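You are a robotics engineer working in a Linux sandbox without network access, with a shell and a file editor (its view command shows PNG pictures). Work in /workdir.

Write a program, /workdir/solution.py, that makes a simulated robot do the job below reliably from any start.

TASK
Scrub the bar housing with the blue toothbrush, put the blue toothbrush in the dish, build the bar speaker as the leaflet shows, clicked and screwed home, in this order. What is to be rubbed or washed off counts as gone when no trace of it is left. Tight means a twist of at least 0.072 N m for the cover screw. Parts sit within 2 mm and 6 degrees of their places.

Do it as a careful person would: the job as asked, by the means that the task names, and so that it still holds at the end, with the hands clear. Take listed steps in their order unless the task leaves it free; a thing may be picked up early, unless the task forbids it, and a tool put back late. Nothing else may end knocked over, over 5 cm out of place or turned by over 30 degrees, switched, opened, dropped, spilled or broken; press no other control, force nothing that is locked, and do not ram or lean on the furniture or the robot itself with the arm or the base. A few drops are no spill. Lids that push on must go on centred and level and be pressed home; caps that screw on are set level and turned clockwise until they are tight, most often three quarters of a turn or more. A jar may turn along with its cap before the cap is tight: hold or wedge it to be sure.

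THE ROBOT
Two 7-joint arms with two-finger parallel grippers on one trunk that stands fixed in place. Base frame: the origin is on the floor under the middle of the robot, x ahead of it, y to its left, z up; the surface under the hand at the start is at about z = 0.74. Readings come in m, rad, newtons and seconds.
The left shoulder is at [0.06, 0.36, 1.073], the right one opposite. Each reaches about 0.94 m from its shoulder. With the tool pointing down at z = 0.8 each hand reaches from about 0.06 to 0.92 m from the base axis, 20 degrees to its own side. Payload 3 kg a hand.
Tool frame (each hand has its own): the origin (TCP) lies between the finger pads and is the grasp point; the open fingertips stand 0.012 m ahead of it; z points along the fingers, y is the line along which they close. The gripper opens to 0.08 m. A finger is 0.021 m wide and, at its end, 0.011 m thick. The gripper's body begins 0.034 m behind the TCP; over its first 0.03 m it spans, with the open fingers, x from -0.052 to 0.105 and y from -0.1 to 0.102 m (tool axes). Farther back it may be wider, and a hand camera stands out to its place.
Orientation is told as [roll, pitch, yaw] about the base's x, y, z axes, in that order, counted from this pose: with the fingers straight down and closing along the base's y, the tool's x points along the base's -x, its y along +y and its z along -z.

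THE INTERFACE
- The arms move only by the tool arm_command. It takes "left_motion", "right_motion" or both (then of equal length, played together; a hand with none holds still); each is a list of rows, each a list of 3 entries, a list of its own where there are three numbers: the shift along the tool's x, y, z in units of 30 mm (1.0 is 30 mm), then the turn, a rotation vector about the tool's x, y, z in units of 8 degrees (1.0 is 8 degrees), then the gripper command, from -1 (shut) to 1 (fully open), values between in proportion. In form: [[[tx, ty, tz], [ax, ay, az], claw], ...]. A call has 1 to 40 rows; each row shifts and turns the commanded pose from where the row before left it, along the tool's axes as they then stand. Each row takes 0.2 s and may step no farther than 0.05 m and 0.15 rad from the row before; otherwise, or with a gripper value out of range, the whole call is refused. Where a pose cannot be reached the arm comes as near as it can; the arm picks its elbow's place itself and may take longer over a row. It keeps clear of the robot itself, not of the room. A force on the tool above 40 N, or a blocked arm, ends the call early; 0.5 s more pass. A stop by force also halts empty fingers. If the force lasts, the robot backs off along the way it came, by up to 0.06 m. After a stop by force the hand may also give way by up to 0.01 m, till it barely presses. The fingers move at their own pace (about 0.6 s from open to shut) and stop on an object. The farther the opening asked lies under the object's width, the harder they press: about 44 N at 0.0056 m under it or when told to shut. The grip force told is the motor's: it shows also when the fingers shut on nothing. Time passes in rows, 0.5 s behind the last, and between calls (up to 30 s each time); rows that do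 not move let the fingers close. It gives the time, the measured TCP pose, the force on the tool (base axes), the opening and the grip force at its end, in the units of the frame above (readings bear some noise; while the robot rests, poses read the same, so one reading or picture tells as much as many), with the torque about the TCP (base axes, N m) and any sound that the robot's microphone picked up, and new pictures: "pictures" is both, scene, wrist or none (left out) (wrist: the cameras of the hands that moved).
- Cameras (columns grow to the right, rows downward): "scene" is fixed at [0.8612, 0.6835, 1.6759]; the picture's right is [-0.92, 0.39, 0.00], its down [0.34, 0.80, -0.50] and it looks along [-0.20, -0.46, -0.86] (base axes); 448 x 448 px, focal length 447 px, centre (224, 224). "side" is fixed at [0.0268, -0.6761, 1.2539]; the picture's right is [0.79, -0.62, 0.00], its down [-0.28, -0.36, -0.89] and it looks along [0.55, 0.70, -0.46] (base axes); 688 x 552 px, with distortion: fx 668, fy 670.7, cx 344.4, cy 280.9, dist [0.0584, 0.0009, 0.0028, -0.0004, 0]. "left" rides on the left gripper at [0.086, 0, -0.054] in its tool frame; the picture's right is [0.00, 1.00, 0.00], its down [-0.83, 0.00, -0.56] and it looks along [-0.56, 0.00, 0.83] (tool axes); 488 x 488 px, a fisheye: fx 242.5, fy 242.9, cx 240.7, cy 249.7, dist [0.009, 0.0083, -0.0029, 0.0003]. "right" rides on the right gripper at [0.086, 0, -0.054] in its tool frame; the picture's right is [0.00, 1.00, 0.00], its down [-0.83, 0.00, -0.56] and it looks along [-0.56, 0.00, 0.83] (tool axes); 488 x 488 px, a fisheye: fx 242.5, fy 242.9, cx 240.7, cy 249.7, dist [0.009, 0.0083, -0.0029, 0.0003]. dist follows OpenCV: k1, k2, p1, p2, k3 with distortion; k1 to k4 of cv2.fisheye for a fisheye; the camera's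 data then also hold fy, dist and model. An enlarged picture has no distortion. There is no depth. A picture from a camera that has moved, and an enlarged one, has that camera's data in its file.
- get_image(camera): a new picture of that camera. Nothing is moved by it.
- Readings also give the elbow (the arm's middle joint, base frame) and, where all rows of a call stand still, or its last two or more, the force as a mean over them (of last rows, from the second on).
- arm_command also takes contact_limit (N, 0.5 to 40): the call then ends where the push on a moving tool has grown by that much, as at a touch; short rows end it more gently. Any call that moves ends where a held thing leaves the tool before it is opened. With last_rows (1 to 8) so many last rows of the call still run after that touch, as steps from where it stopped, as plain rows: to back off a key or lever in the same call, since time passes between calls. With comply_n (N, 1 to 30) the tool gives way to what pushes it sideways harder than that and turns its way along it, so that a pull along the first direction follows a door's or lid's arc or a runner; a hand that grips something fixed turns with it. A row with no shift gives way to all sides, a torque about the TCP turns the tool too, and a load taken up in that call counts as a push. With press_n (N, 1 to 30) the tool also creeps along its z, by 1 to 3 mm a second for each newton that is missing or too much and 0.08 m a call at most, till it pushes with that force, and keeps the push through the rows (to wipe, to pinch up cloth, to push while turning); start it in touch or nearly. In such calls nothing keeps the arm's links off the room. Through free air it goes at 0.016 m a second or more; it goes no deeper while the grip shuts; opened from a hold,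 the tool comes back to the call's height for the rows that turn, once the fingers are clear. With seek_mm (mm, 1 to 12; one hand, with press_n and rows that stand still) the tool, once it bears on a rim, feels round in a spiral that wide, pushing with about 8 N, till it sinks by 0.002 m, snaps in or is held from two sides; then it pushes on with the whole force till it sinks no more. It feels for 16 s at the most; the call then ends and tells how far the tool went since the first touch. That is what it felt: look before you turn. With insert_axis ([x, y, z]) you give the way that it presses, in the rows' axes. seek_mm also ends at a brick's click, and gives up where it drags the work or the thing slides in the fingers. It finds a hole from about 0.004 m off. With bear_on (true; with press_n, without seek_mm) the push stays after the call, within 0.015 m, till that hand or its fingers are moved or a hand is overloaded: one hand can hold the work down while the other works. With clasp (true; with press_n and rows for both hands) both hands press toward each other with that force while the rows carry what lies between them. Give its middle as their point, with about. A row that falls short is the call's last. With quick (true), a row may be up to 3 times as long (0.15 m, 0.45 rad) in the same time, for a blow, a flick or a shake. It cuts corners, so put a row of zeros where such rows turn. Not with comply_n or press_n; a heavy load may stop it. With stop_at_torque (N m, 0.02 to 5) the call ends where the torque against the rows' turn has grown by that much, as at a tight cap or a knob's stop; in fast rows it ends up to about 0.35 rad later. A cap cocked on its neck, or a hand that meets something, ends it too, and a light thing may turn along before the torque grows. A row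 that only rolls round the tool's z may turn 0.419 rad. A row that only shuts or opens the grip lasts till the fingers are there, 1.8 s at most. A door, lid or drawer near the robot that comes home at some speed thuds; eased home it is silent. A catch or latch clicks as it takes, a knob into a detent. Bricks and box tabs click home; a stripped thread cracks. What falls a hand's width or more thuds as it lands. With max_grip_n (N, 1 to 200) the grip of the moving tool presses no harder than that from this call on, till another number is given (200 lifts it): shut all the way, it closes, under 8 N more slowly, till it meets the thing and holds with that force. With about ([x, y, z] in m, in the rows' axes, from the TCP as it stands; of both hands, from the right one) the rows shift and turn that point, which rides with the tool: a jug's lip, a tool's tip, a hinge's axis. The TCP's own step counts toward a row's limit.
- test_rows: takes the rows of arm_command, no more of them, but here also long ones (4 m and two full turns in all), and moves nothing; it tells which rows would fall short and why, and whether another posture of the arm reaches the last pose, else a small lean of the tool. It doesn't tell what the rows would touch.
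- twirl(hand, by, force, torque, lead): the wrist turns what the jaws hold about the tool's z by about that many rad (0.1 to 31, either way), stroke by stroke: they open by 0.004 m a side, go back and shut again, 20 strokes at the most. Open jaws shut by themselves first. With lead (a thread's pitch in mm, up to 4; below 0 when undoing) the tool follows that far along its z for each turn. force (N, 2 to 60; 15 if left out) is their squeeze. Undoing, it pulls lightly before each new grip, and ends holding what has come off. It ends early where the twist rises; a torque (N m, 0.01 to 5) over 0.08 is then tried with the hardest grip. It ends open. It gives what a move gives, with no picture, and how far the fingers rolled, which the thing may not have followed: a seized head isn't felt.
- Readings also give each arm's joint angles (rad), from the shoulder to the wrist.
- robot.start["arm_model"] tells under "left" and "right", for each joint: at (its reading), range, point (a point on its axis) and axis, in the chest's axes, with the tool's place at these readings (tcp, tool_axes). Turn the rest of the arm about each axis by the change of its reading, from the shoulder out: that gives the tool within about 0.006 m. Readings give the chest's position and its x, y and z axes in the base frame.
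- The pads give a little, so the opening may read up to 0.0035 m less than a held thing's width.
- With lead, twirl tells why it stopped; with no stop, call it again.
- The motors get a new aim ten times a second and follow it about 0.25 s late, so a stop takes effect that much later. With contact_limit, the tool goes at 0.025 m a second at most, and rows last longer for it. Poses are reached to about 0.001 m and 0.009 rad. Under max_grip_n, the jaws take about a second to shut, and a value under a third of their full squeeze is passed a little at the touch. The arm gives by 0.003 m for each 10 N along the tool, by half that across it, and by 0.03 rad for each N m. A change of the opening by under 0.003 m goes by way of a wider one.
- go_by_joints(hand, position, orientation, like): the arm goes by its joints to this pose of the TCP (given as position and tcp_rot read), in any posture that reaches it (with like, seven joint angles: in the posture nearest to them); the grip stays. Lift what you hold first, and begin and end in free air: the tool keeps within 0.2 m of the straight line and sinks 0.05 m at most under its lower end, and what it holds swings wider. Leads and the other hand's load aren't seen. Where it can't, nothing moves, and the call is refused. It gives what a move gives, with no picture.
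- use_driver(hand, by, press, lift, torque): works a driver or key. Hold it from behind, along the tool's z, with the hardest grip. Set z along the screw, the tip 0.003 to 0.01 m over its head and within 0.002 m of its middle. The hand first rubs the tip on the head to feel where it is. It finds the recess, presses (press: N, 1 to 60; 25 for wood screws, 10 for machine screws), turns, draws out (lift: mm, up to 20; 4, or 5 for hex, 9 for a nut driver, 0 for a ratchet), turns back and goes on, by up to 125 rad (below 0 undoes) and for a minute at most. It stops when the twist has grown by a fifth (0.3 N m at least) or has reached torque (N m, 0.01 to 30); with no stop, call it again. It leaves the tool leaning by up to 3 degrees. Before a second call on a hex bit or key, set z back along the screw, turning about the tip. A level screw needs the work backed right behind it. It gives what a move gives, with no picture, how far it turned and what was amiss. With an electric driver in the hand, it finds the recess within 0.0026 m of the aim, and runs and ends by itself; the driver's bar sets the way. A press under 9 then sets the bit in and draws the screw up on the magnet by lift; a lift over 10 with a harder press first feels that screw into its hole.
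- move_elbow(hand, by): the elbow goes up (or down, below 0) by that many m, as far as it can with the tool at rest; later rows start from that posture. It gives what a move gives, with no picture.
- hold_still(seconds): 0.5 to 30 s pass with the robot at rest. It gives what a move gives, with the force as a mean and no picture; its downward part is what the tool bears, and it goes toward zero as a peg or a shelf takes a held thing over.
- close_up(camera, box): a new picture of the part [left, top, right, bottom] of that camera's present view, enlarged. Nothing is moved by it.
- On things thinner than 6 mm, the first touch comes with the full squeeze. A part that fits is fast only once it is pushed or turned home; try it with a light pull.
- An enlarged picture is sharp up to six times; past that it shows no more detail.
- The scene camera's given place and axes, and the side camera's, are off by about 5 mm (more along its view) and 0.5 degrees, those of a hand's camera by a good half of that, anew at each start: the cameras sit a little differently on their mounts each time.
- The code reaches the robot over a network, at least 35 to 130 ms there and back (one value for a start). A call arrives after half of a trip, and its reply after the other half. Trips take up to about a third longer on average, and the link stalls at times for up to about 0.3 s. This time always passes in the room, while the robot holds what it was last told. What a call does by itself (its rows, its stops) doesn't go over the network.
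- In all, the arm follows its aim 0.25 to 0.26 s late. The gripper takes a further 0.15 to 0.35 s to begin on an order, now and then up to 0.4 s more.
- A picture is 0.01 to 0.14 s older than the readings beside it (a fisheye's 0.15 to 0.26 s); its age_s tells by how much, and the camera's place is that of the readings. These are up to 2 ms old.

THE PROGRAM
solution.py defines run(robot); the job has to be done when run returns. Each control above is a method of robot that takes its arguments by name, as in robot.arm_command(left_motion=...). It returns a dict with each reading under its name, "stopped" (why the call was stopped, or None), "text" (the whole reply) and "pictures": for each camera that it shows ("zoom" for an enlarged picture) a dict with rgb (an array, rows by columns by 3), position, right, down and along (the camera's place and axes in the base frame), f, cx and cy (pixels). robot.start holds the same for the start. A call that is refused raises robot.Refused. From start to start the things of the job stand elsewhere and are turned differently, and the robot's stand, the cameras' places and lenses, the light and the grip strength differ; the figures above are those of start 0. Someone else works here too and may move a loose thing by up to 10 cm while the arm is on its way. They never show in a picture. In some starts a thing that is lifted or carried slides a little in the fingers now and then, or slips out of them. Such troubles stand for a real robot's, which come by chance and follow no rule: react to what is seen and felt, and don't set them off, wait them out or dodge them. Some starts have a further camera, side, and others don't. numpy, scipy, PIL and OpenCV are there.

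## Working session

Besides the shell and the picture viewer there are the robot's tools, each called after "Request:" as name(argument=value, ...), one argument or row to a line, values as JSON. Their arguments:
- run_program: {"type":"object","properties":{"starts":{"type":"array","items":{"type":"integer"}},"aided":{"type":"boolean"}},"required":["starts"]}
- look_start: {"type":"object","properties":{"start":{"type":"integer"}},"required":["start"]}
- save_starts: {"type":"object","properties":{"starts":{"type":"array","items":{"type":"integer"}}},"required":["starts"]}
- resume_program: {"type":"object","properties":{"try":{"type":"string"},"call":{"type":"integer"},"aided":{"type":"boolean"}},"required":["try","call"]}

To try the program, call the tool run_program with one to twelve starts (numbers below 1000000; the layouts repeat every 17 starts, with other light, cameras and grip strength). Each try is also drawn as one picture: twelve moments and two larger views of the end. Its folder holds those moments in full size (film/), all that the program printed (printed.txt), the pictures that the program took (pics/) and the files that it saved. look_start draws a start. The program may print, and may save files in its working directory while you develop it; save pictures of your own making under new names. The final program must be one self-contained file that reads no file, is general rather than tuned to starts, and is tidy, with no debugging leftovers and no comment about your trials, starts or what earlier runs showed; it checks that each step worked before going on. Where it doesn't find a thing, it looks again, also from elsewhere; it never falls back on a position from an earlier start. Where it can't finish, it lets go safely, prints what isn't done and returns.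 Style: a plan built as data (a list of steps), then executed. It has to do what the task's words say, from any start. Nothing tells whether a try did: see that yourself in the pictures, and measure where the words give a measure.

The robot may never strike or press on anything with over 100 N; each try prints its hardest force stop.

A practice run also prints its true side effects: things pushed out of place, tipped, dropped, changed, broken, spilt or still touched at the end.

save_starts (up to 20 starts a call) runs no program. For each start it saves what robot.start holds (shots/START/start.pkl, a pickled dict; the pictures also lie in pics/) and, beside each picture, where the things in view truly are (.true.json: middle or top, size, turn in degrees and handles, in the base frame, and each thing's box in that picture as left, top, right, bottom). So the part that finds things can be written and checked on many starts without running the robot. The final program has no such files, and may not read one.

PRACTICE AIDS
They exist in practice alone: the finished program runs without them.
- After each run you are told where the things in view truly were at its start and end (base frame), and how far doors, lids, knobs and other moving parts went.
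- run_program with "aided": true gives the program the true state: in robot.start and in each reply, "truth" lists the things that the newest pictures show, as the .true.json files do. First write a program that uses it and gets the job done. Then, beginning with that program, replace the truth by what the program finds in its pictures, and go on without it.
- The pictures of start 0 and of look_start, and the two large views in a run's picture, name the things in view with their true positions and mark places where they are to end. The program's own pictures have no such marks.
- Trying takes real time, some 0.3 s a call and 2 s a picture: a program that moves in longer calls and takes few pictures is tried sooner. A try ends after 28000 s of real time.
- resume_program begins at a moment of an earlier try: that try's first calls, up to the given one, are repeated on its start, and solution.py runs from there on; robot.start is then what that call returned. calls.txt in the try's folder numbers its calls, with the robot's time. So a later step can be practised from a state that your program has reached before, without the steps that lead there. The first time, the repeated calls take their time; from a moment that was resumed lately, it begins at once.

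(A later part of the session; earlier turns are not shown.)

```bash
cd /workdir; wc -l src/*.py; cat dev/wrap.py; cat dev/go; cat dev/multi; cat dev/build.sh
```

```text
ALL starts of a run_program call run in parallel; sandbox has 4 GB -> 9 x 635 MB died (try 066). Program now ~300 MB.
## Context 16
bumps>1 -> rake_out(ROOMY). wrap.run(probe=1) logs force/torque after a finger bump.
   182 src/1_geometry.py
   216 src/2_things.py
    53 src/3_relief.py
   463 src/4_vision.py
   228 src/5_arms.py
   143 src/6_plans.py
   384 src/7_bench.py
   413 src/8_job.py
  2082 total
"""development wrapper: logs, saves views and fits, pickles the state at each step for resuming"""
import sys,os,time,pickle,glob,traceback
os.environ['OMP_NUM_THREADS']='1'; os.environ['OPENBLAS_NUM_THREADS']='1'
sys.path.insert(0,'/workdir/dev')
import main
from main import *
cv2.setNumThreads(1)
np.set_printoptions(precision=1,suppress=True,linewidth=200)
KINDS={k.name:k for k in vars(main).values() if isinstance(k,Kind)}
def kind_named(n): return KINDS[n]
Kind.__reduce__=lambda k:(kind_named,(k.name,))
def _vs(v):
    d={k:x for k,x in v.__dict__.items() if k not in('tint','slopes','maps','rgb')}; d['rgb']=v.rgb.astype(np.uint8); return d
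def _vset(v,d): v.__dict__.update(d); pass
View.__getstate__=_vs; View.__setstate__=_vset
Arm.__getstate__=lambda a:{k:x for k,x in a.__dict__.items() if k not in('robot','reading')}
def xyz(T): return np.r_[T[:3,3]-[0,0,TABLE],Rotation.from_matrix(T[:3,:3]).as_euler('xyz',degrees=True)]
class S: cap=3400; calls=0; t0=time.time(); sim=0; n=0; truth=None; f=None; depth=0; job=None
def log(*a):
    print('%4d %4.0f %4.0f'%(S.calls,S.sim,time.time()-S.t0),*a,file=S.f,flush=True)
class Spy:
    def __init__(s,r): s.r=r; s.start=r.start; s.Refused=r.Refused
    def __getattr__(s,n):
        def f(**k):
            if time.time()-S.t0>S.cap: raise TimeoutError('cap')
            S.calls+=1; x=getattr(s.r,n)(**k); S.sim=x.get('time_s',S.sim)
            if x.get('truth'): S.truth=x['truth']
            h=k.get('hand') or ('left' if 'left_motion' in k else 'right' if 'right_motion' in k else None)
            extra=[l[:150] for l in x['text'].split('\n') if not l.startswith(('left_','right_','chest','time_s','stops so far')) and 'joints allow' not in l and 'changed by as much' not in l] if n!='close_up' else []
            if h: log('   .',n[:3],h[0],len(k.get(h+'_motion',[])),*['%s=%s'%(a[:5],b) for a,b in k.items() if a in('contact_limit','press_n','seek_mm')],np.array(x[h+'_position'])*1000-[0,0,740],np.degrees(x[h+'_tcp_rot']),'F',np.array(x[h+'_force']),'o%.1f'%(x[h+'_opening']*1000),'q%.0f,%.0f,%.0f'%tuple(np.degrees(x[h+'_joint angles'][:3])),'TOUCH' if 'as much' in (x['stopped'] or '') else '',*extra)
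            elif extra: log('   .',n,*extra)
            return x
        return f
def patch(owner,name,after=None,before=None):
    old=getattr(owner,name)
    def new(*a,**k):
        if before: before(*a,**k)
        r=old(*a,**k)
        if after: after(r,*a,**k)
        return r
    setattr(owner,name,new)
def saved(v,arm,*a,**k):
    S.n+=1; v.name='v%03d'%S.n; v.truth=S.truth; pickle.dump(v,open('v/%s.pkl'%v.name,'wb')); log('  pic',v.name,arm.name)
def fitted(f,guesses,views,others,*a,**k):
    if S.depth: return
    names=[v.name for v in views]
    log('  fit',f.body.kind.name,xyz(f.body.pose),'d',change_between(guesses[0].body.pose,f.body.pose),'e%.2f c%.2f o%.2f n%d'%(f.edges,f.colour,f.odds,f.seen),'' if f.good else 'BAD',*names[-3:])
    pickle.dump(([replace(g,body=replace(g.body,views=())) for g in guesses],names,[replace(b,views=()) for b in others],replace(f,body=replace(f.body,views=()))),open('v/f%04d_%s_%s.pkl'%(S.calls,names[-1] if names else '',f.body.kind.name.replace(' ','_')),'wb'))
def searching(*a,**k): S.depth+=1
def searched(fs,kind,views,area,others,*a,**k):
    S.depth-=1; log('  search',kind.name,*['| %s e%.2f c%.2f q%.2f'%(xyz(f.body.pose),f.edges,f.colour,f.quality) for f in fs[:6]],views[-1].name)
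    if fs and len(views)==1: pickle.dump(([],[views[0].name],[replace(b,views=()) for b in others],replace(fs[0],body=replace(fs[0].body,views=()))),open('v/f%04d_%s_%s.pkl'%(S.calls,views[0].name,kind.name.replace(' ','_')),'wb'))
def grasped(g,arm,body,*a,**k):
    log('  grasp',body.kind.name,arm.name,*(['none'] if g is None else [xyz(raised(g.before@DOWN,TABLE)),'open %.0f cost %.1f'%(g.opening,g.cost)]))
def truth_line(job):
    T={}
    for t in S.truth or []: T.setdefault(t['name'],[]).append(t)
    if 'bar housing' not in T: return
    h=T['bar housing'][0]; H=pose(h['centre'][0]*1000,h['centre'][1]*1000,TABLE,yaw=h['yaw']+90); out=[]
    for n,ts in T.items():
        for t in ts:
            if 'centre' in t and n!='bar housing':
                p=carried(inv(H),np.array(t['centre'])*1000)
                if abs(p[0])<48 and abs(p[1])<200 and n.split()[-1][:4] in job_name(): out.append('%s %s yaw %.0f tilt %s'%(n,p.round(0),t['yaw']+90,t['tilt']))
    if out: log('  truth',*out)
def job_name(): return S.step
def probe(touched,arm,goal,step=2,limit=3):
    if touched and step==5 and limit==4 and (arm.tool-goal)[2,3]>2 and getattr(S,'probe',0):
        for k in range(2):
            arm.call('hold_still',seconds=2); log('  PROBE',xyz(arm.tool),np.round(arm.read('force'),2).tolist(),np.round(arm.read('torque')*1000).tolist())
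            if k==0: arm.press(5,rest=12)
def install():
    patch(Arm,'feel_down',probe)
    os.makedirs('v',exist_ok=True); S.f=open('log.txt','w')
    patch(Arm,'picture',saved); patch(main,'measure',fitted); patch(main,'search',searched,searching); patch(main,'best_grasp',grasped)
    patch(Bench,'calibrate',lambda r,b,arm:log('  calib',arm.name,np.round(change_between(np.eye(4),inv(MOUNT)@arm.eye.mount),2).tolist(),xyz(b.mounted[0].pose)))
    patch(Job,'dirt',lambda r,*a:log('  dirt',len(r),*([r.min(0),r.max(0)] if len(r) else [])))
    patch(Job,'sits',lambda r,j,arm,part,base,place,*a:log('  sits',r,change_between(base.pose@place,part.pose),'clicked',arm.clicked))
    patch(Setback,'__init__',lambda r,e,*a:log('SETBACK',*a))
def run(robot,state=None,first=0,last=999,steps=None,go_on=False,cap=3400,probe=0):
    S.cap=cap; S.probe=probe
    install(); spy=Spy(robot); main.print=lambda *a:None
    if state:
        job,first,S.calls,S.n=pickle.load(open(state,'rb')); r=spy.hold_still(seconds=.5)
        for a in (job.left,job.right): a.robot,a.reading=spy,r; a.aim=a.tool
        for f in glob.glob(os.path.dirname(state)+'/v/v*.pkl'):
            if int(f[-7:-4])<=S.n: os.symlink(os.path.realpath(f),'v/'+os.path.basename(f))
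    else: job=Job(spy)
    S.job=job; fails=0
    for number,step in enumerate(PLAN):
        if number<first or number>last or (steps and number not in steps): continue
        pickle.dump((job,number,S.calls,S.n),open('s%02d.pkl'%number,'wb')); log('STEP',number,step[0])
        S.step=step[0]
        try: ok=carry_out(job,*step); truth_line(job)
        except TimeoutError: print('time cap at',number); break
        except Exception: log(traceback.format_exc()); print(traceback.format_exc()[-600:]); ok=False
        if not ok:
            print('FAILED at',number,step[0])
            if number==0 or not go_on or (number>=23 and number<27 and fails): break
            fails+=number>=23
            if number<23 and (job.left.load or job.right.load) and not carry_out(job,*PLAN[-1]): break
    else: pickle.dump((job,min(last+1,number+1),S.calls,S.n),open('s%02d.pkl'%min(last+1,number+1),'wb'))
    print('calls',S.calls,'sim',S.sim,'real %.0f'%(time.time()-S.t0))
#!/bin/bash
# go "wrap.run arguments": writes the dev stub ; go RUN STEP "more args": resume stub, prints try and call
bash /workdir/dev/build.sh
if [ $# -ge 2 ]; then d=$(ls -d /workdir/runs/$1*); f=$d/s$(printf %02d $2).pkl; a="state='$f',$3"
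python3 -c "
import sys; sys.path.insert(0,'/workdir/dev'); import wrap,pickle; print('$(basename $d)','call',pickle.load(open('$f','rb'))[2])"
else a="$1"; python3 -c "import sys; sys.path.insert(0,'/workdir/dev'); import wrap"; fi
printf "import sys; sys.path.insert(0,'/workdir/dev')\nimport wrap\ndef run(robot): wrap.run(robot,$a)\n" > /workdir/solution.py
#!/bin/bash
# multi "{start: dict(wrap.run arguments)}" : dev stub with arguments for each start
bash /workdir/dev/build.sh; python3 -c "import sys; sys.path.insert(0,'/workdir/dev'); import wrap"
cat > /workdir/solution.py <<F
import sys,os; sys.path.insert(0,'/workdir/dev')
import wrap
def run(robot):
    k=$1[int(os.getcwd().split('start')[-1])]
    for n,v in k.pop('set',{}).items(): setattr(wrap.main,n,v)
    wrap.run(robot,**k)
F
#!/bin/bash
# joins the source parts into dev/main.py
cd /workdir/src; python3 - <<'P'
import glob
open('/workdir/dev/main.py','w').write('\n\n'.join(open(f).read() for f in sorted(glob.glob('[0-9]_*.py'))))
P
```

```bash
cd /workdir; cat src/8_job.py
```

```text
# ---------------------------------------------------------------------------------------------------------------------
# The job

BRISTLES = np.array([0, -94, -2])  # the foremost tips, in the brush's frame
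BRUSH_SLOPE = 57  # at which the floor's push and its drag balance about the pads
STROKE = [(-25, 3), (-25, 3), (-25, -2.2), (-25, -2.2), (-8, -2.2), (8, -2.2), (25, -2.2), (26, 4)]  # ahead and up
SCREW_SET, SCREW_HOME = 2.3, -3.0  # the height of a screw's tip in the cover's frame
SCREW_HEAD = (0, 0, 13.8)
TIGHT = 30  # the cost of a grasp with little room
PATIENCE = 1000  # seconds for a step, after which no further try is begun
EIGHTHS = range(0, 360, 45)
DRIVER_TURNS = np.array([pose(yaw=way) @ pose(roll=lean) @ pose(yaw=yaw - way) for lean in (0, 2, 4, 6, 9, 13, 18)
                         for way in EIGHTHS[:8 if lean else 1] for yaw in EIGHTHS])
HAND_TURNS = np.array([pose(pitch=-lean) @ pose(yaw=yaw) @ DOWN for lean in (0, 20) for yaw in EIGHTHS])
IN_DISH = tuple((pose(x, y, 12 + z + 1.6 * slope, -slope, roll) @ pose(z=-12, yaw=turn),
                 (y - x) / 10 + abs(roll) / 8 + (z + 1.6 * slope) / 2 + turn / 90)
                for x, y, z, roll, slope, turn in product((0, -10, -19), (0, 13), (2, 7, 13, 20, 28, 36, 45, 55),
                                                          (12, 0, -12, -19, -26, -33, -40), (0, 8, 16), (0, 180)))


class Job(Bench):
    """The steps of the job. Each may be tried again after a setback, and goes on from the state that it finds."""

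    def __init__(self, robot):
        super().__init__(robot)
        self.at_work = None  # the thing that the present step has begun with
        self.unchecked = None  # the arm, the part and the place of an insertion that is yet to be looked at
        self.stain = None  # the points of the housing's floor that were dirty at first
        self.bouts = []  # the tracks that are yet to be rubbed
        self.brush_rest = None  # the toothbrush's pose where it was taken
        self.driver_axes = None  # of the electric driver as it stood, in the tool block's frame

    def arm_with(self, kind):
        return next((arm for arm in (self.left, self.right) if arm.load and arm.load.kind is kind), None)

    def holding(self, kind, goals):
        """The arm that holds a thing of this kind, which is picked up first if need be."""
        if arm := self.arm_with(kind):
            return arm
        self.return_driver()
        for _ in range(5):
            if not (self.at_work and self.at_work.views):
                self.at_work = self.find(kind, self.at_work)
            if self.bumps > 2:
                self.rake_out()
            if arm := self.take(self.at_work, goals):
                return arm
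            if self.time_left < 0:
                break
            if not (self.set_aside(self.at_work) or self.rake_out()):
                print(f"neither hand can take the {kind.name} as it lies")
                self.unfit.append(self.at_work)
                self.at_work = None
        raise Setback(f"neither hand can bring the {kind.name} to its place")

    def dirt(self, views, contrast):
        """The points of the housing's floor, in its frame, that look yellower than the rest by the contrast."""
        housing = self.one(HOUSING)
        grid = around((0, 0), (35, 170), 1)
        points = grid.places(FLOOR + 0.2)
        bare = Relief([Body(HOUSING, pose())], grid, 0).under(points, 3) < FLOOR + 1
        bare &= np.hypot(points[..., 0], np.abs(points[..., 1]) - 118) > 28
        placed, votes = carried(housing.pose, points[bare]), np.zeros(grid.size)
        for view in views:
            shown = view.shows(placed, self.bodies)
            if shown.sum() > 300:
                tint = sample(blurred(view.tint, 2), view.project(placed)[0][:, None])[:, 0]
                yellow = tint[:, 0] - tint[:, 1]
                votes[bare] += shown * ((yellow > np.quantile(yellow[shown], 0.4) + contrast) - 0.4)
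        return points[cv2.morphologyEx(np.uint8(votes > 0), cv2.MORPH_OPEN, grid.disc(2)) > 0]

    def brush_pose(self, y):
        """The brush across the housing, head down and toward the robot, with its foremost bristles on the floor."""
        return self.one(HOUSING).pose @ pose(0, y, FLOOR, BRUSH_SLOPE, 0, -90) @ frame(-BRISTLES)

    def rub(self, arm, y):
        """One bout of strokes across the floor. Only those with the head leading press: the others would turn the
        brush in the fingers."""
        goal, ahead, self.brush_rest = self.brush_pose(y), -self.one(HOUSING).pose[:3, 0], arm.origin
        if slant(goal @ inv(arm.hold)) > 66:
            self.put_back(arm)
            raise Setback("the toothbrush has turned too far in the fingers")
        self.travel(arm, raised(goal, 30) @ inv(arm.hold))
        self.check_hold(arm, arm.picture(carried(arm.load.pose, (0, -20, 12)), 130))
        tool = arm.line_up(goal @ inv(arm.hold), carried(arm.hold, BRISTLES))
        if arm.feel_down(raised(tool, 5), 5) or not arm.feel_down(raised(tool, -6), 1, 2):
            arm.rise(20)
            raise Setback("the bristles do not meet the floor where they should")
        arm.follow([frame(ahead * far + UP * high) @ arm.aim for far, high in [(0, 4), *STROKE * 12, (0, 20)]])

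    def look_for_dirt(self, y, contrast):
        point = carried(self.one(HOUSING).pose, (0, y, FLOOR))
        views = [self.look(self.right, point, 150, 180, yaw, 25) for yaw in (60, -60)]
        self.refit(self.one(HOUSING), views)
        return self.dirt(views, contrast)

    def plan_bouts(self, dirt):
        """The tracks to rub: twice each half of the stain in which there is dirt."""
        middle = np.median(self.stain[:, 1])
        self.bouts = [middle + 9 * side for side in SIGNS if (side * (dirt[:, 1] - middle) > -3).any()] * 2

    def find_stain(self):
        dirt = self.dirt(self.one(HOUSING).views, 0.15)
        if len(dirt) < 100:
            dirt = np.vstack([self.look_for_dirt(y, 0.1) for y in (-70, 70)])
        if not len(dirt):
            raise Setback("no dirt is to be seen in the housing")
        self.stain = dirt[(np.abs(dirt - np.median(dirt, axis=0)) < (33, 24, 1)).all(1)]
        self.plan_bouts(self.stain)

    def recover_brush(self):
        """If the toothbrush has fallen, lay it back on its rest. With its bristles not down, no bout is planned."""
        brush = next((body for body in self.settled if body.kind is BRUSH), None)
        if not brush or self.brush_rest is None or norm((brush.pose - self.brush_rest)[:3, 3]) < 15:
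            return
        point = np.r_[brush.middle[:2], TABLE + 20]
        arm = self.arms_for(point)[0]
        views = [self.look(arm, point, 350, 300, yaw, lean) for yaw, lean in [(0, 0), (75, 25), (-75, 25)]]
        fit = fallen_brush(views, point[:2] + [[-110], [110]], self.without(brush))
        if fit.good:
            axis = fit.body.pose @ pose(z=12)
            roll = np.degrees(np.arctan2(-axis[2, 0], axis[2, 2]))
            brush.pose, brush.views = axis @ pose(pitch=-roll) @ pose(z=-12), tuple(views)
            self.bouts *= abs(roll) < 35
            if not (arm := self.take(brush, Goals(self.brush_rest[None], np.zeros(1)))):
                raise Setback("neither hand can take the toothbrush as it has fallen")
            arm.origin = self.brush_rest
            self.put_back(arm)

    def scrub(self):
        y = np.median(self.stain[:, 1])
        self.recover_brush()
        while self.bouts:
            self.rub(self.holding(BRUSH, Goals(self.brush_pose(y)[None], np.zeros(1))), self.bouts[0])
            del self.bouts[0]
        dirt = self.look_for_dirt(y, 0.06)
        dirt = dirt[norm(dirt[:, None] - self.stain, axis=2).min(1) < 2]
        if len(dirt):
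            self.plan_bouts(dirt)
            raise Setback("some dirt is left")

    def lay_in_dish(self):
        seat, dish = Seat(BRUSH, DISH, (0, 0, 4), leeway=IN_DISH), self.find(DISH)
        if self.arm_with(BRUSH) or not holds_brush(dish):
            self.recover_brush()
            arm = self.holding(BRUSH, seat.goals(dish))
            arm.feel_down(self.hover(arm, seat, dish) @ inv(arm.hold), 4, 2)
            self.let_go(arm)
        for brush in (body for body in self.bodies if body.kind is BRUSH):
            brush.pose = dish.pose
        if not holds_brush(self.find(DISH)):
            raise Setback("the toothbrush is not in the dish")

    def hover(self, arm, seat, base):
        """Hold the load just over its seat and measure both; returns the pose that it is to have."""
        goal = inv(base.pose) @ self.best_goal(arm, seat.goals(base))
        tool = base.pose @ goal @ inv(arm.hold)
        self.travel(arm, raised(tool, max(self.lack(arm, tool, 6, 6), 3)))
        view = arm.picture(arm.load.pose[:3, 3], np.clip(2 * arm.load.shape.radius + 50, 90, 150))
        if not self.check_hold(arm, view) and not self.veer:
            raise Setback(f"the {seat.kind.name} does not sit in the fingers as it should")
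        if not self.refit(base, [view]) and base.kind is DISH:
            raise Setback("the dish is no longer where it was seen")
        return base.pose @ goal

    def insert(self, arm, seat, base):
        """Bring the load into its seat and push it home; returns its place on the base. A part that is in its seat
        but does not click is left there, since the fingers themselves may be in its way."""
        for _ in range(3):
            goal = self.hover(arm, seat, base)
            tool, arm.clicked = arm.line_up(goal @ inv(arm.hold), arm.hold[:3, 3]), False
            if not arm.feel_down(raised(tool, max(self.lack(arm, tool, 1.5, 2), 2)), 3):
                arm.feel_down(raised(tool, -3 - seat.drop))
            for effort in range(4):
                high = (arm.load.pose - goal)[2, 3] - seat.slack
                if arm.clicked or (effort >= (3 if seat.clicks else seat.push > 0) and high < 1.5 * seat.clicks):
                    return inv(base.pose) @ raised(goal, -seat.drop)
                if not seat.push or effort == 3:
                    break
                arm.press(seat.push + 4 * effort * (high < 0), **({"seek_mm": 3} if effort and high > 0 else {}))
            arm.ease()
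            arm.rise(10)
        raise Setback(f"the {seat.kind.name} does not go home")

    def sits(self, arm, part, base, place, play, slack=1.8):
        """Look whether the part is at this place of the base, and note where it is."""
        tilt, round_ = min(40 / part.shape.radius, 1), part.kind.turns == 24
        for turn in (0, 100):
            part.pose = base.pose @ place
            views = self.examine(arm, part, turn)
            self.refit(base, views)
            part.pose = base.pose @ place
            guesses = [Guess(part, (1.2, 1.2, 0.5, tilt, tilt, 0 if round_ else 1.5)),
                       Guess(part, (4, 4, 4, 6 * tilt, 6 * tilt, 0 if round_ else 5), odds=0.8)]
            fit = measure(guesses, views, self.without(part, arm.load))
            miss, high = change_between(part.pose, fit.body.pose), (fit.body.corners - part.corners)[:, 2].max()
            if fit.good:
                part.pose, part.views = fit.body.pose, tuple(views[::-1])
                if norm(miss[:2]) < play and high < slack and norm(miss[3:]) < 5.5:
                    return True
        return False

    def mount(self, seat):
        base = self.one(seat.base)
        if not self.unchecked:
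            arm = self.holding(seat.kind, seat.goals(base))
            try:
                self.unchecked = arm, arm.load, self.insert(arm, seat, base)
            except Setback:
                if arm.load:
                    self.put_back(arm)
                raise
        arm, part, place = self.unchecked
        if arm.load:
            self.let_go(arm)
        seen, self.unchecked = self.sits(arm, part, base, place, seat.play), None
        if not (arm.clicked if seat.clicks else seen):
            raise Setback(f"the {seat.kind.name} does not sit in its place")
        self.mounted.append(part)

    def measure_housing(self):
        housing = self.one(HOUSING)
        if not self.refit(housing, self.examine(self.left, housing), (1.5, 1.5, 0, 0, 0, 0.5)):
            raise Setback("the housing is no longer where it was seen")

    def take_driver(self):
        if self.right.load:
            return
        tool, stand = self.one(ELECTRIC_DRIVER), self.one(TOOL_BLOCK)
        tool.views = [self.look(self.right, tool.pose[:3, 3] + UP * 150, 230, yaw=yaw, lean=30) for yaw in (-60, 30)]
        self.refit(stand, tool.views, (2, 2, 0, 0, 0, 1))
        hole = stand.pose @ frame(DRIVER_HOLE)
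        fit = measure([Guess(replace(tool, pose=hole @ pose(yaw=yaw)), (0.7, 0.7, 0.5, 1.5, 1.5, 8), hole,
                             odds=0.85 if yaw else 1) for yaw in (0, 90, 180, 270)], tool.views, self.without(tool))
        if not fit.good:
            raise Setback("the electric driver is not in its block")
        tool.pose = fit.body.pose
        self.driver_axes = levelled(inv(stand.pose) @ tool.pose, UP)[:3, :3]
        if self.take(tool, Goals(tool.pose[None], np.zeros(1))) is not self.right:
            raise Setback("the right hand cannot take the electric driver")

    def driver_pose(self, site, *tips):
        """The easiest pose of the driver with its tip at the first point and room to go to the others; or None."""
        arm = self.right
        paths = np.array([frame(tip) @ DRIVER_TURNS @ inv(arm.hold) for tip in tips])
        sight = carried(paths[0], np.linspace(arm.hold[:3, 3], MOUNT[:3, 3], 30)[1:])
        costs = 2 * angle_between(DRIVER_TURNS[:, :3, 2], UP) + 3 * (site.bench.headroom(sight, 4) < 0)
        costs += np.abs(arm.posture(paths[0])[2] - arm.posture(arm.tool)[2]) / 200 + arm.strain(paths).max(0)
        for tools in paths:
            if (free := np.isfinite(costs)).any():
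                costs[free] += site.cost(arm, tools[free], arm.opening)
                costs[free] += tightness(site.close, arm.tips(tools[free]), **FINGER_ROOM)
        if np.isfinite(costs.min()):
            return frame(tips[0]) @ DRIVER_TURNS[costs.argmin()]

    def bring_bit(self, goal, height):
        """Hold the driver that high over this pose and measure how it sits; returns a close picture of the place."""
        arm = self.right
        self.travel(arm, raised(goal, height) @ inv(arm.hold))
        views = [arm.picture(goal[:3, 3], 70), arm.picture(carried(arm.load.pose, (0, 0, 130)), 130)]
        fit = measure([Guess(arm.load, (2, 0.4, 2.5, 0.7, 2.5, 1), arm.tool @ pose(z=8))], views, [])
        if not fit.good:
            raise Setback("the electric driver does not sit in the fingers as it should")
        arm.load.pose, arm.hold = fit.body.pose, inv(arm.tool) @ fit.body.pose
        return views[0]

    def drive(self, screw):
        """Set the bit on a screw that stands in its hole, and run the driver."""
        arm, head = self.right, carried(screw.pose, SCREW_HEAD)
        goal = self.driver_pose(Site(self.without(screw, arm.load), head, self.litter), head)
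        if goal is None:
            raise Setback("the electric driver cannot get at the screw")
        fit = measure([Guess(screw, (1, 1, 0.1, 2, 2, 0))], [self.bring_bit(goal, 8)], self.without(screw))
        if not fit.good:
            raise Setback("the screw is not where it was seen")
        goal[:3, 3] = carried(fit.body.pose, SCREW_HEAD)
        arm.follow([arm.line_up(raised(goal, 5) @ inv(arm.hold), arm.hold[:3, 3])], rest=1)
        arm.call("use_driver", hand=arm.name, by=125, press=10, lift=4, torque=0.2)
        arm.aim, missed = arm.tool, "no recess" in arm.reading["text"]
        arm.rise(8)
        inward = unit((self.one(COVER).middle - head) * (0, 1, 0))
        arm.feel_down(frame(12 * inward) @ arm.aim, 4, 6)  # if the bit sticks, the nest holds the housing back
        arm.rise(10)
        if missed:
            raise Setback("the bit has not found the screw's recess")

    def tighten(self, place):
        cover = self.one(COVER)
        screw = min((body for body in self.mounted if body.kind is SCREW),
                    key=lambda body: norm(body.middle - carried(cover.pose, (*place, 0))))
        self.take_driver()
        is_home = partial(self.sits, self.right, screw, cover, pose(*place, SCREW_HOME), 2, 1)
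        if not (self.veer and is_home()):
            self.drive(screw)
            if not is_home():
                raise Setback("the screw is not home")

    def ways_out(self, body, stroke):
        """The directions in which a stroke brings the body nearer to a place with room for the hand, best first."""
        clutter, relief = self.clutter(body), Relief(self.without(body), BENCH)
        passable, open_ = (clutter.under(BENCH.places(), body.shape.radius + more) < body.corners[:, 2].min() + 2
                           for more in (0, 16))
        far = np.full(BENCH.size, 1e4, np.float32)
        for place in around(body.middle, 360, 30).places(TABLE + 20).reshape(-1, 3):
            tools = frame(place) @ HAND_TURNS
            if open_[BENCH.index(place)] and len(tools := tools[np.isfinite(self.right.strain(tools))]):
                roomy = relief.headroom(self.right.bulk(tools), 15) > 0
                far[BENCH.index(place)] = 40 * (len(HAND_TURNS) - roomy.sum())
        for _ in range(90):
            far = np.where(passable, np.minimum(far, cv2.erode(far, BENCH.disc(6)) + np.float32(18 - 12 * open_)), far)
        far = np.minimum(far, cv2.erode(far, BENCH.disc(body.shape.radius + 6)) + 60)
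        ways = unit(circle(20, 0))[1:]
        paths = body.middle + ways[:, None] * np.linspace(0, stroke, 8)[:, None]
        core = (carried(body.pose, body.shape.skin[0][::20]) - body.middle) * (0.7, 0.7, 1)
        free = (relief.headroom(paths[..., None, :] + core) > -1.5).all(1)
        left = far[BENCH.index(paths[:, 3:])].mean(1)
        return [ways[k] for k in np.argsort(left) if free[k] and left[k] < min(far[BENCH.index(body.middle)], 1e3) + 5]

    def shove(self, body, vain):
        """Push the body a little way with the driver's bit, in none of the vain ways; returns the way, or None."""
        arm, floor, stroke = self.right, body.corners[:, 2].min(), max(2 * body.shape.radius, 25)
        site = Site(self.without(body, arm.load), body.middle, self.litter)
        for way in self.ways_out(body, stroke):
            behind = body.middle - way * np.arange(100)[:, None]
            start = np.r_[behind[np.argmax(body.gap(behind) > 7), :2], floor + 2.5]
            goal = self.driver_pose(site, *(start + way * length for length in np.linspace(0, stroke + 4, 3)))
            if goal is not None and all(angle_between(way, other) > 25 for other in vain):
                self.bring_bit(goal, 25)
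                arm.feel_down(arm.line_up(goal @ inv(arm.hold), arm.hold[:3, 3]), 4)
                arm.feel_down(frame(way * (stroke + 4)) @ arm.aim, 4, 4)
                arm.follow([frame(-4 * way) @ arm.aim, frame(30 * UP - 4 * way) @ arm.aim])
                body.pose = frame(way * stroke) @ body.pose
                return way

    def rake_out(self):
        """Shove the thing at work out of its corner until a hand can get at it; returns whether one can."""
        self.take_driver()
        vain = []
        for _ in range(30):
            tool, body, before = self.right.load, self.at_work, self.at_work.middle
            tool.pose = self.right.origin  # what counts is the room with the driver back in its block
            choice = self.choose_grasp(body, Goals(body.pose[None], np.zeros(1)), [])
            roomy, self.bumps = choice and choice[1].cost < TIGHT and not self.bumps, 0
            if roomy or self.time_left < 0 or (way := self.shove(body, vain)) is None:
                break
            self.at_work = self.inspect(body, 45) or self.find(body.kind)
            vain = [*vain, way] if norm(self.at_work.middle - before) < 3 else []
        self.return_driver()
        return bool(choice)

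    def return_driver(self):
        if arm := self.arm_with(ELECTRIC_DRIVER):
            seat = Seat(ELECTRIC_DRIVER, TOOL_BLOCK, DRIVER_HOLE, slack=5, leeway=[(frame(axes=self.driver_axes), 0)])
            self.insert(arm, seat, self.one(TOOL_BLOCK))
            self.let_go(arm)

    def hands_clear(self):
        for arm in (self.left, self.right):
            if arm.load:
                self.put_back(arm)
            self.park(arm)


def mounting(kind, base, *places, **how):
    return [(f"fit the {kind.name}", Job.mount, Seat(kind, base, place, **how)) for place in places]


PLAN = [
    ("look around", Job.look_around),
    ("find the dirt", Job.find_stain),
    ("scrub the housing", Job.scrub),
    ("put the toothbrush in the dish", Job.lay_in_dish),
    *mounting(BATTERY, HOUSING, (0, 56, FLOOR)),
    *mounting(GASKET, HOUSING, (0, 118, FLOOR), (0, -118, FLOOR), push=0, drop=11.5, play=1.7),
    *mounting(BOARD, HOUSING, (0, 0, 25.6)),
    *mounting(DRIVER, HOUSING, (0, 118, 17.7), (0, -118, 17.7), play=1.7),
    *mounting(PLUG, BOARD, (11, -8, 3), push=12, clicks=True, drop=1.5),
    *mounting(CLAMP, HOUSING, (0, 118, 30.8), (0, -118, 30.8), push=6, clicks=True),
    *mounting(TUBE, HOUSING, (0, 181, FLOOR), (0, -181, FLOOR), push=10),
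    ("measure the housing", Job.measure_housing),
    *mounting(COVER, HOUSING, (0, 0, 31.1), push=6),
    *mounting(FOOT, COVER, (0, 181, 22.3), (0, -181, 22.3), push=10, clicks=True),
    *mounting(SCREW, COVER, *((*place, SCREW_SET) for place in SCREW_PLACES), push=2),
    *(("tighten a cover screw", Job.tighten, place) for place in SCREW_PLACES),
    ("put the electric driver back", Job.return_driver),
    ("take the hands clear", Job.hands_clear),
]


def carry_out(job, name, action, *arguments):
    """Do one step of the plan, with further tries after setbacks; returns whether it is done."""
    job.at_work, job.unchecked, job.shunned, job.bumps = None, None, [], 0
    job.deadline += PATIENCE - job.time_left
    for job.veer in (0, 60, -60, 120, -120, 30, -30, 90):
        job.unfit = []
        try:
            action(job, *arguments)
            return True
        except Setback as setback:
            print(f"{name}: {setback}")
        if job.time_left < 0:
            break
    return False


def run(robot):
    job = Job(robot)
    for number, step in enumerate(PLAN):
        if not carry_out(job, *step):
            carry_out(job, *PLAN[-1])
            print("Not done:", "; ".join(name for name, *_ in PLAN[number:-1]))
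            return
    print("The job is done.")
```

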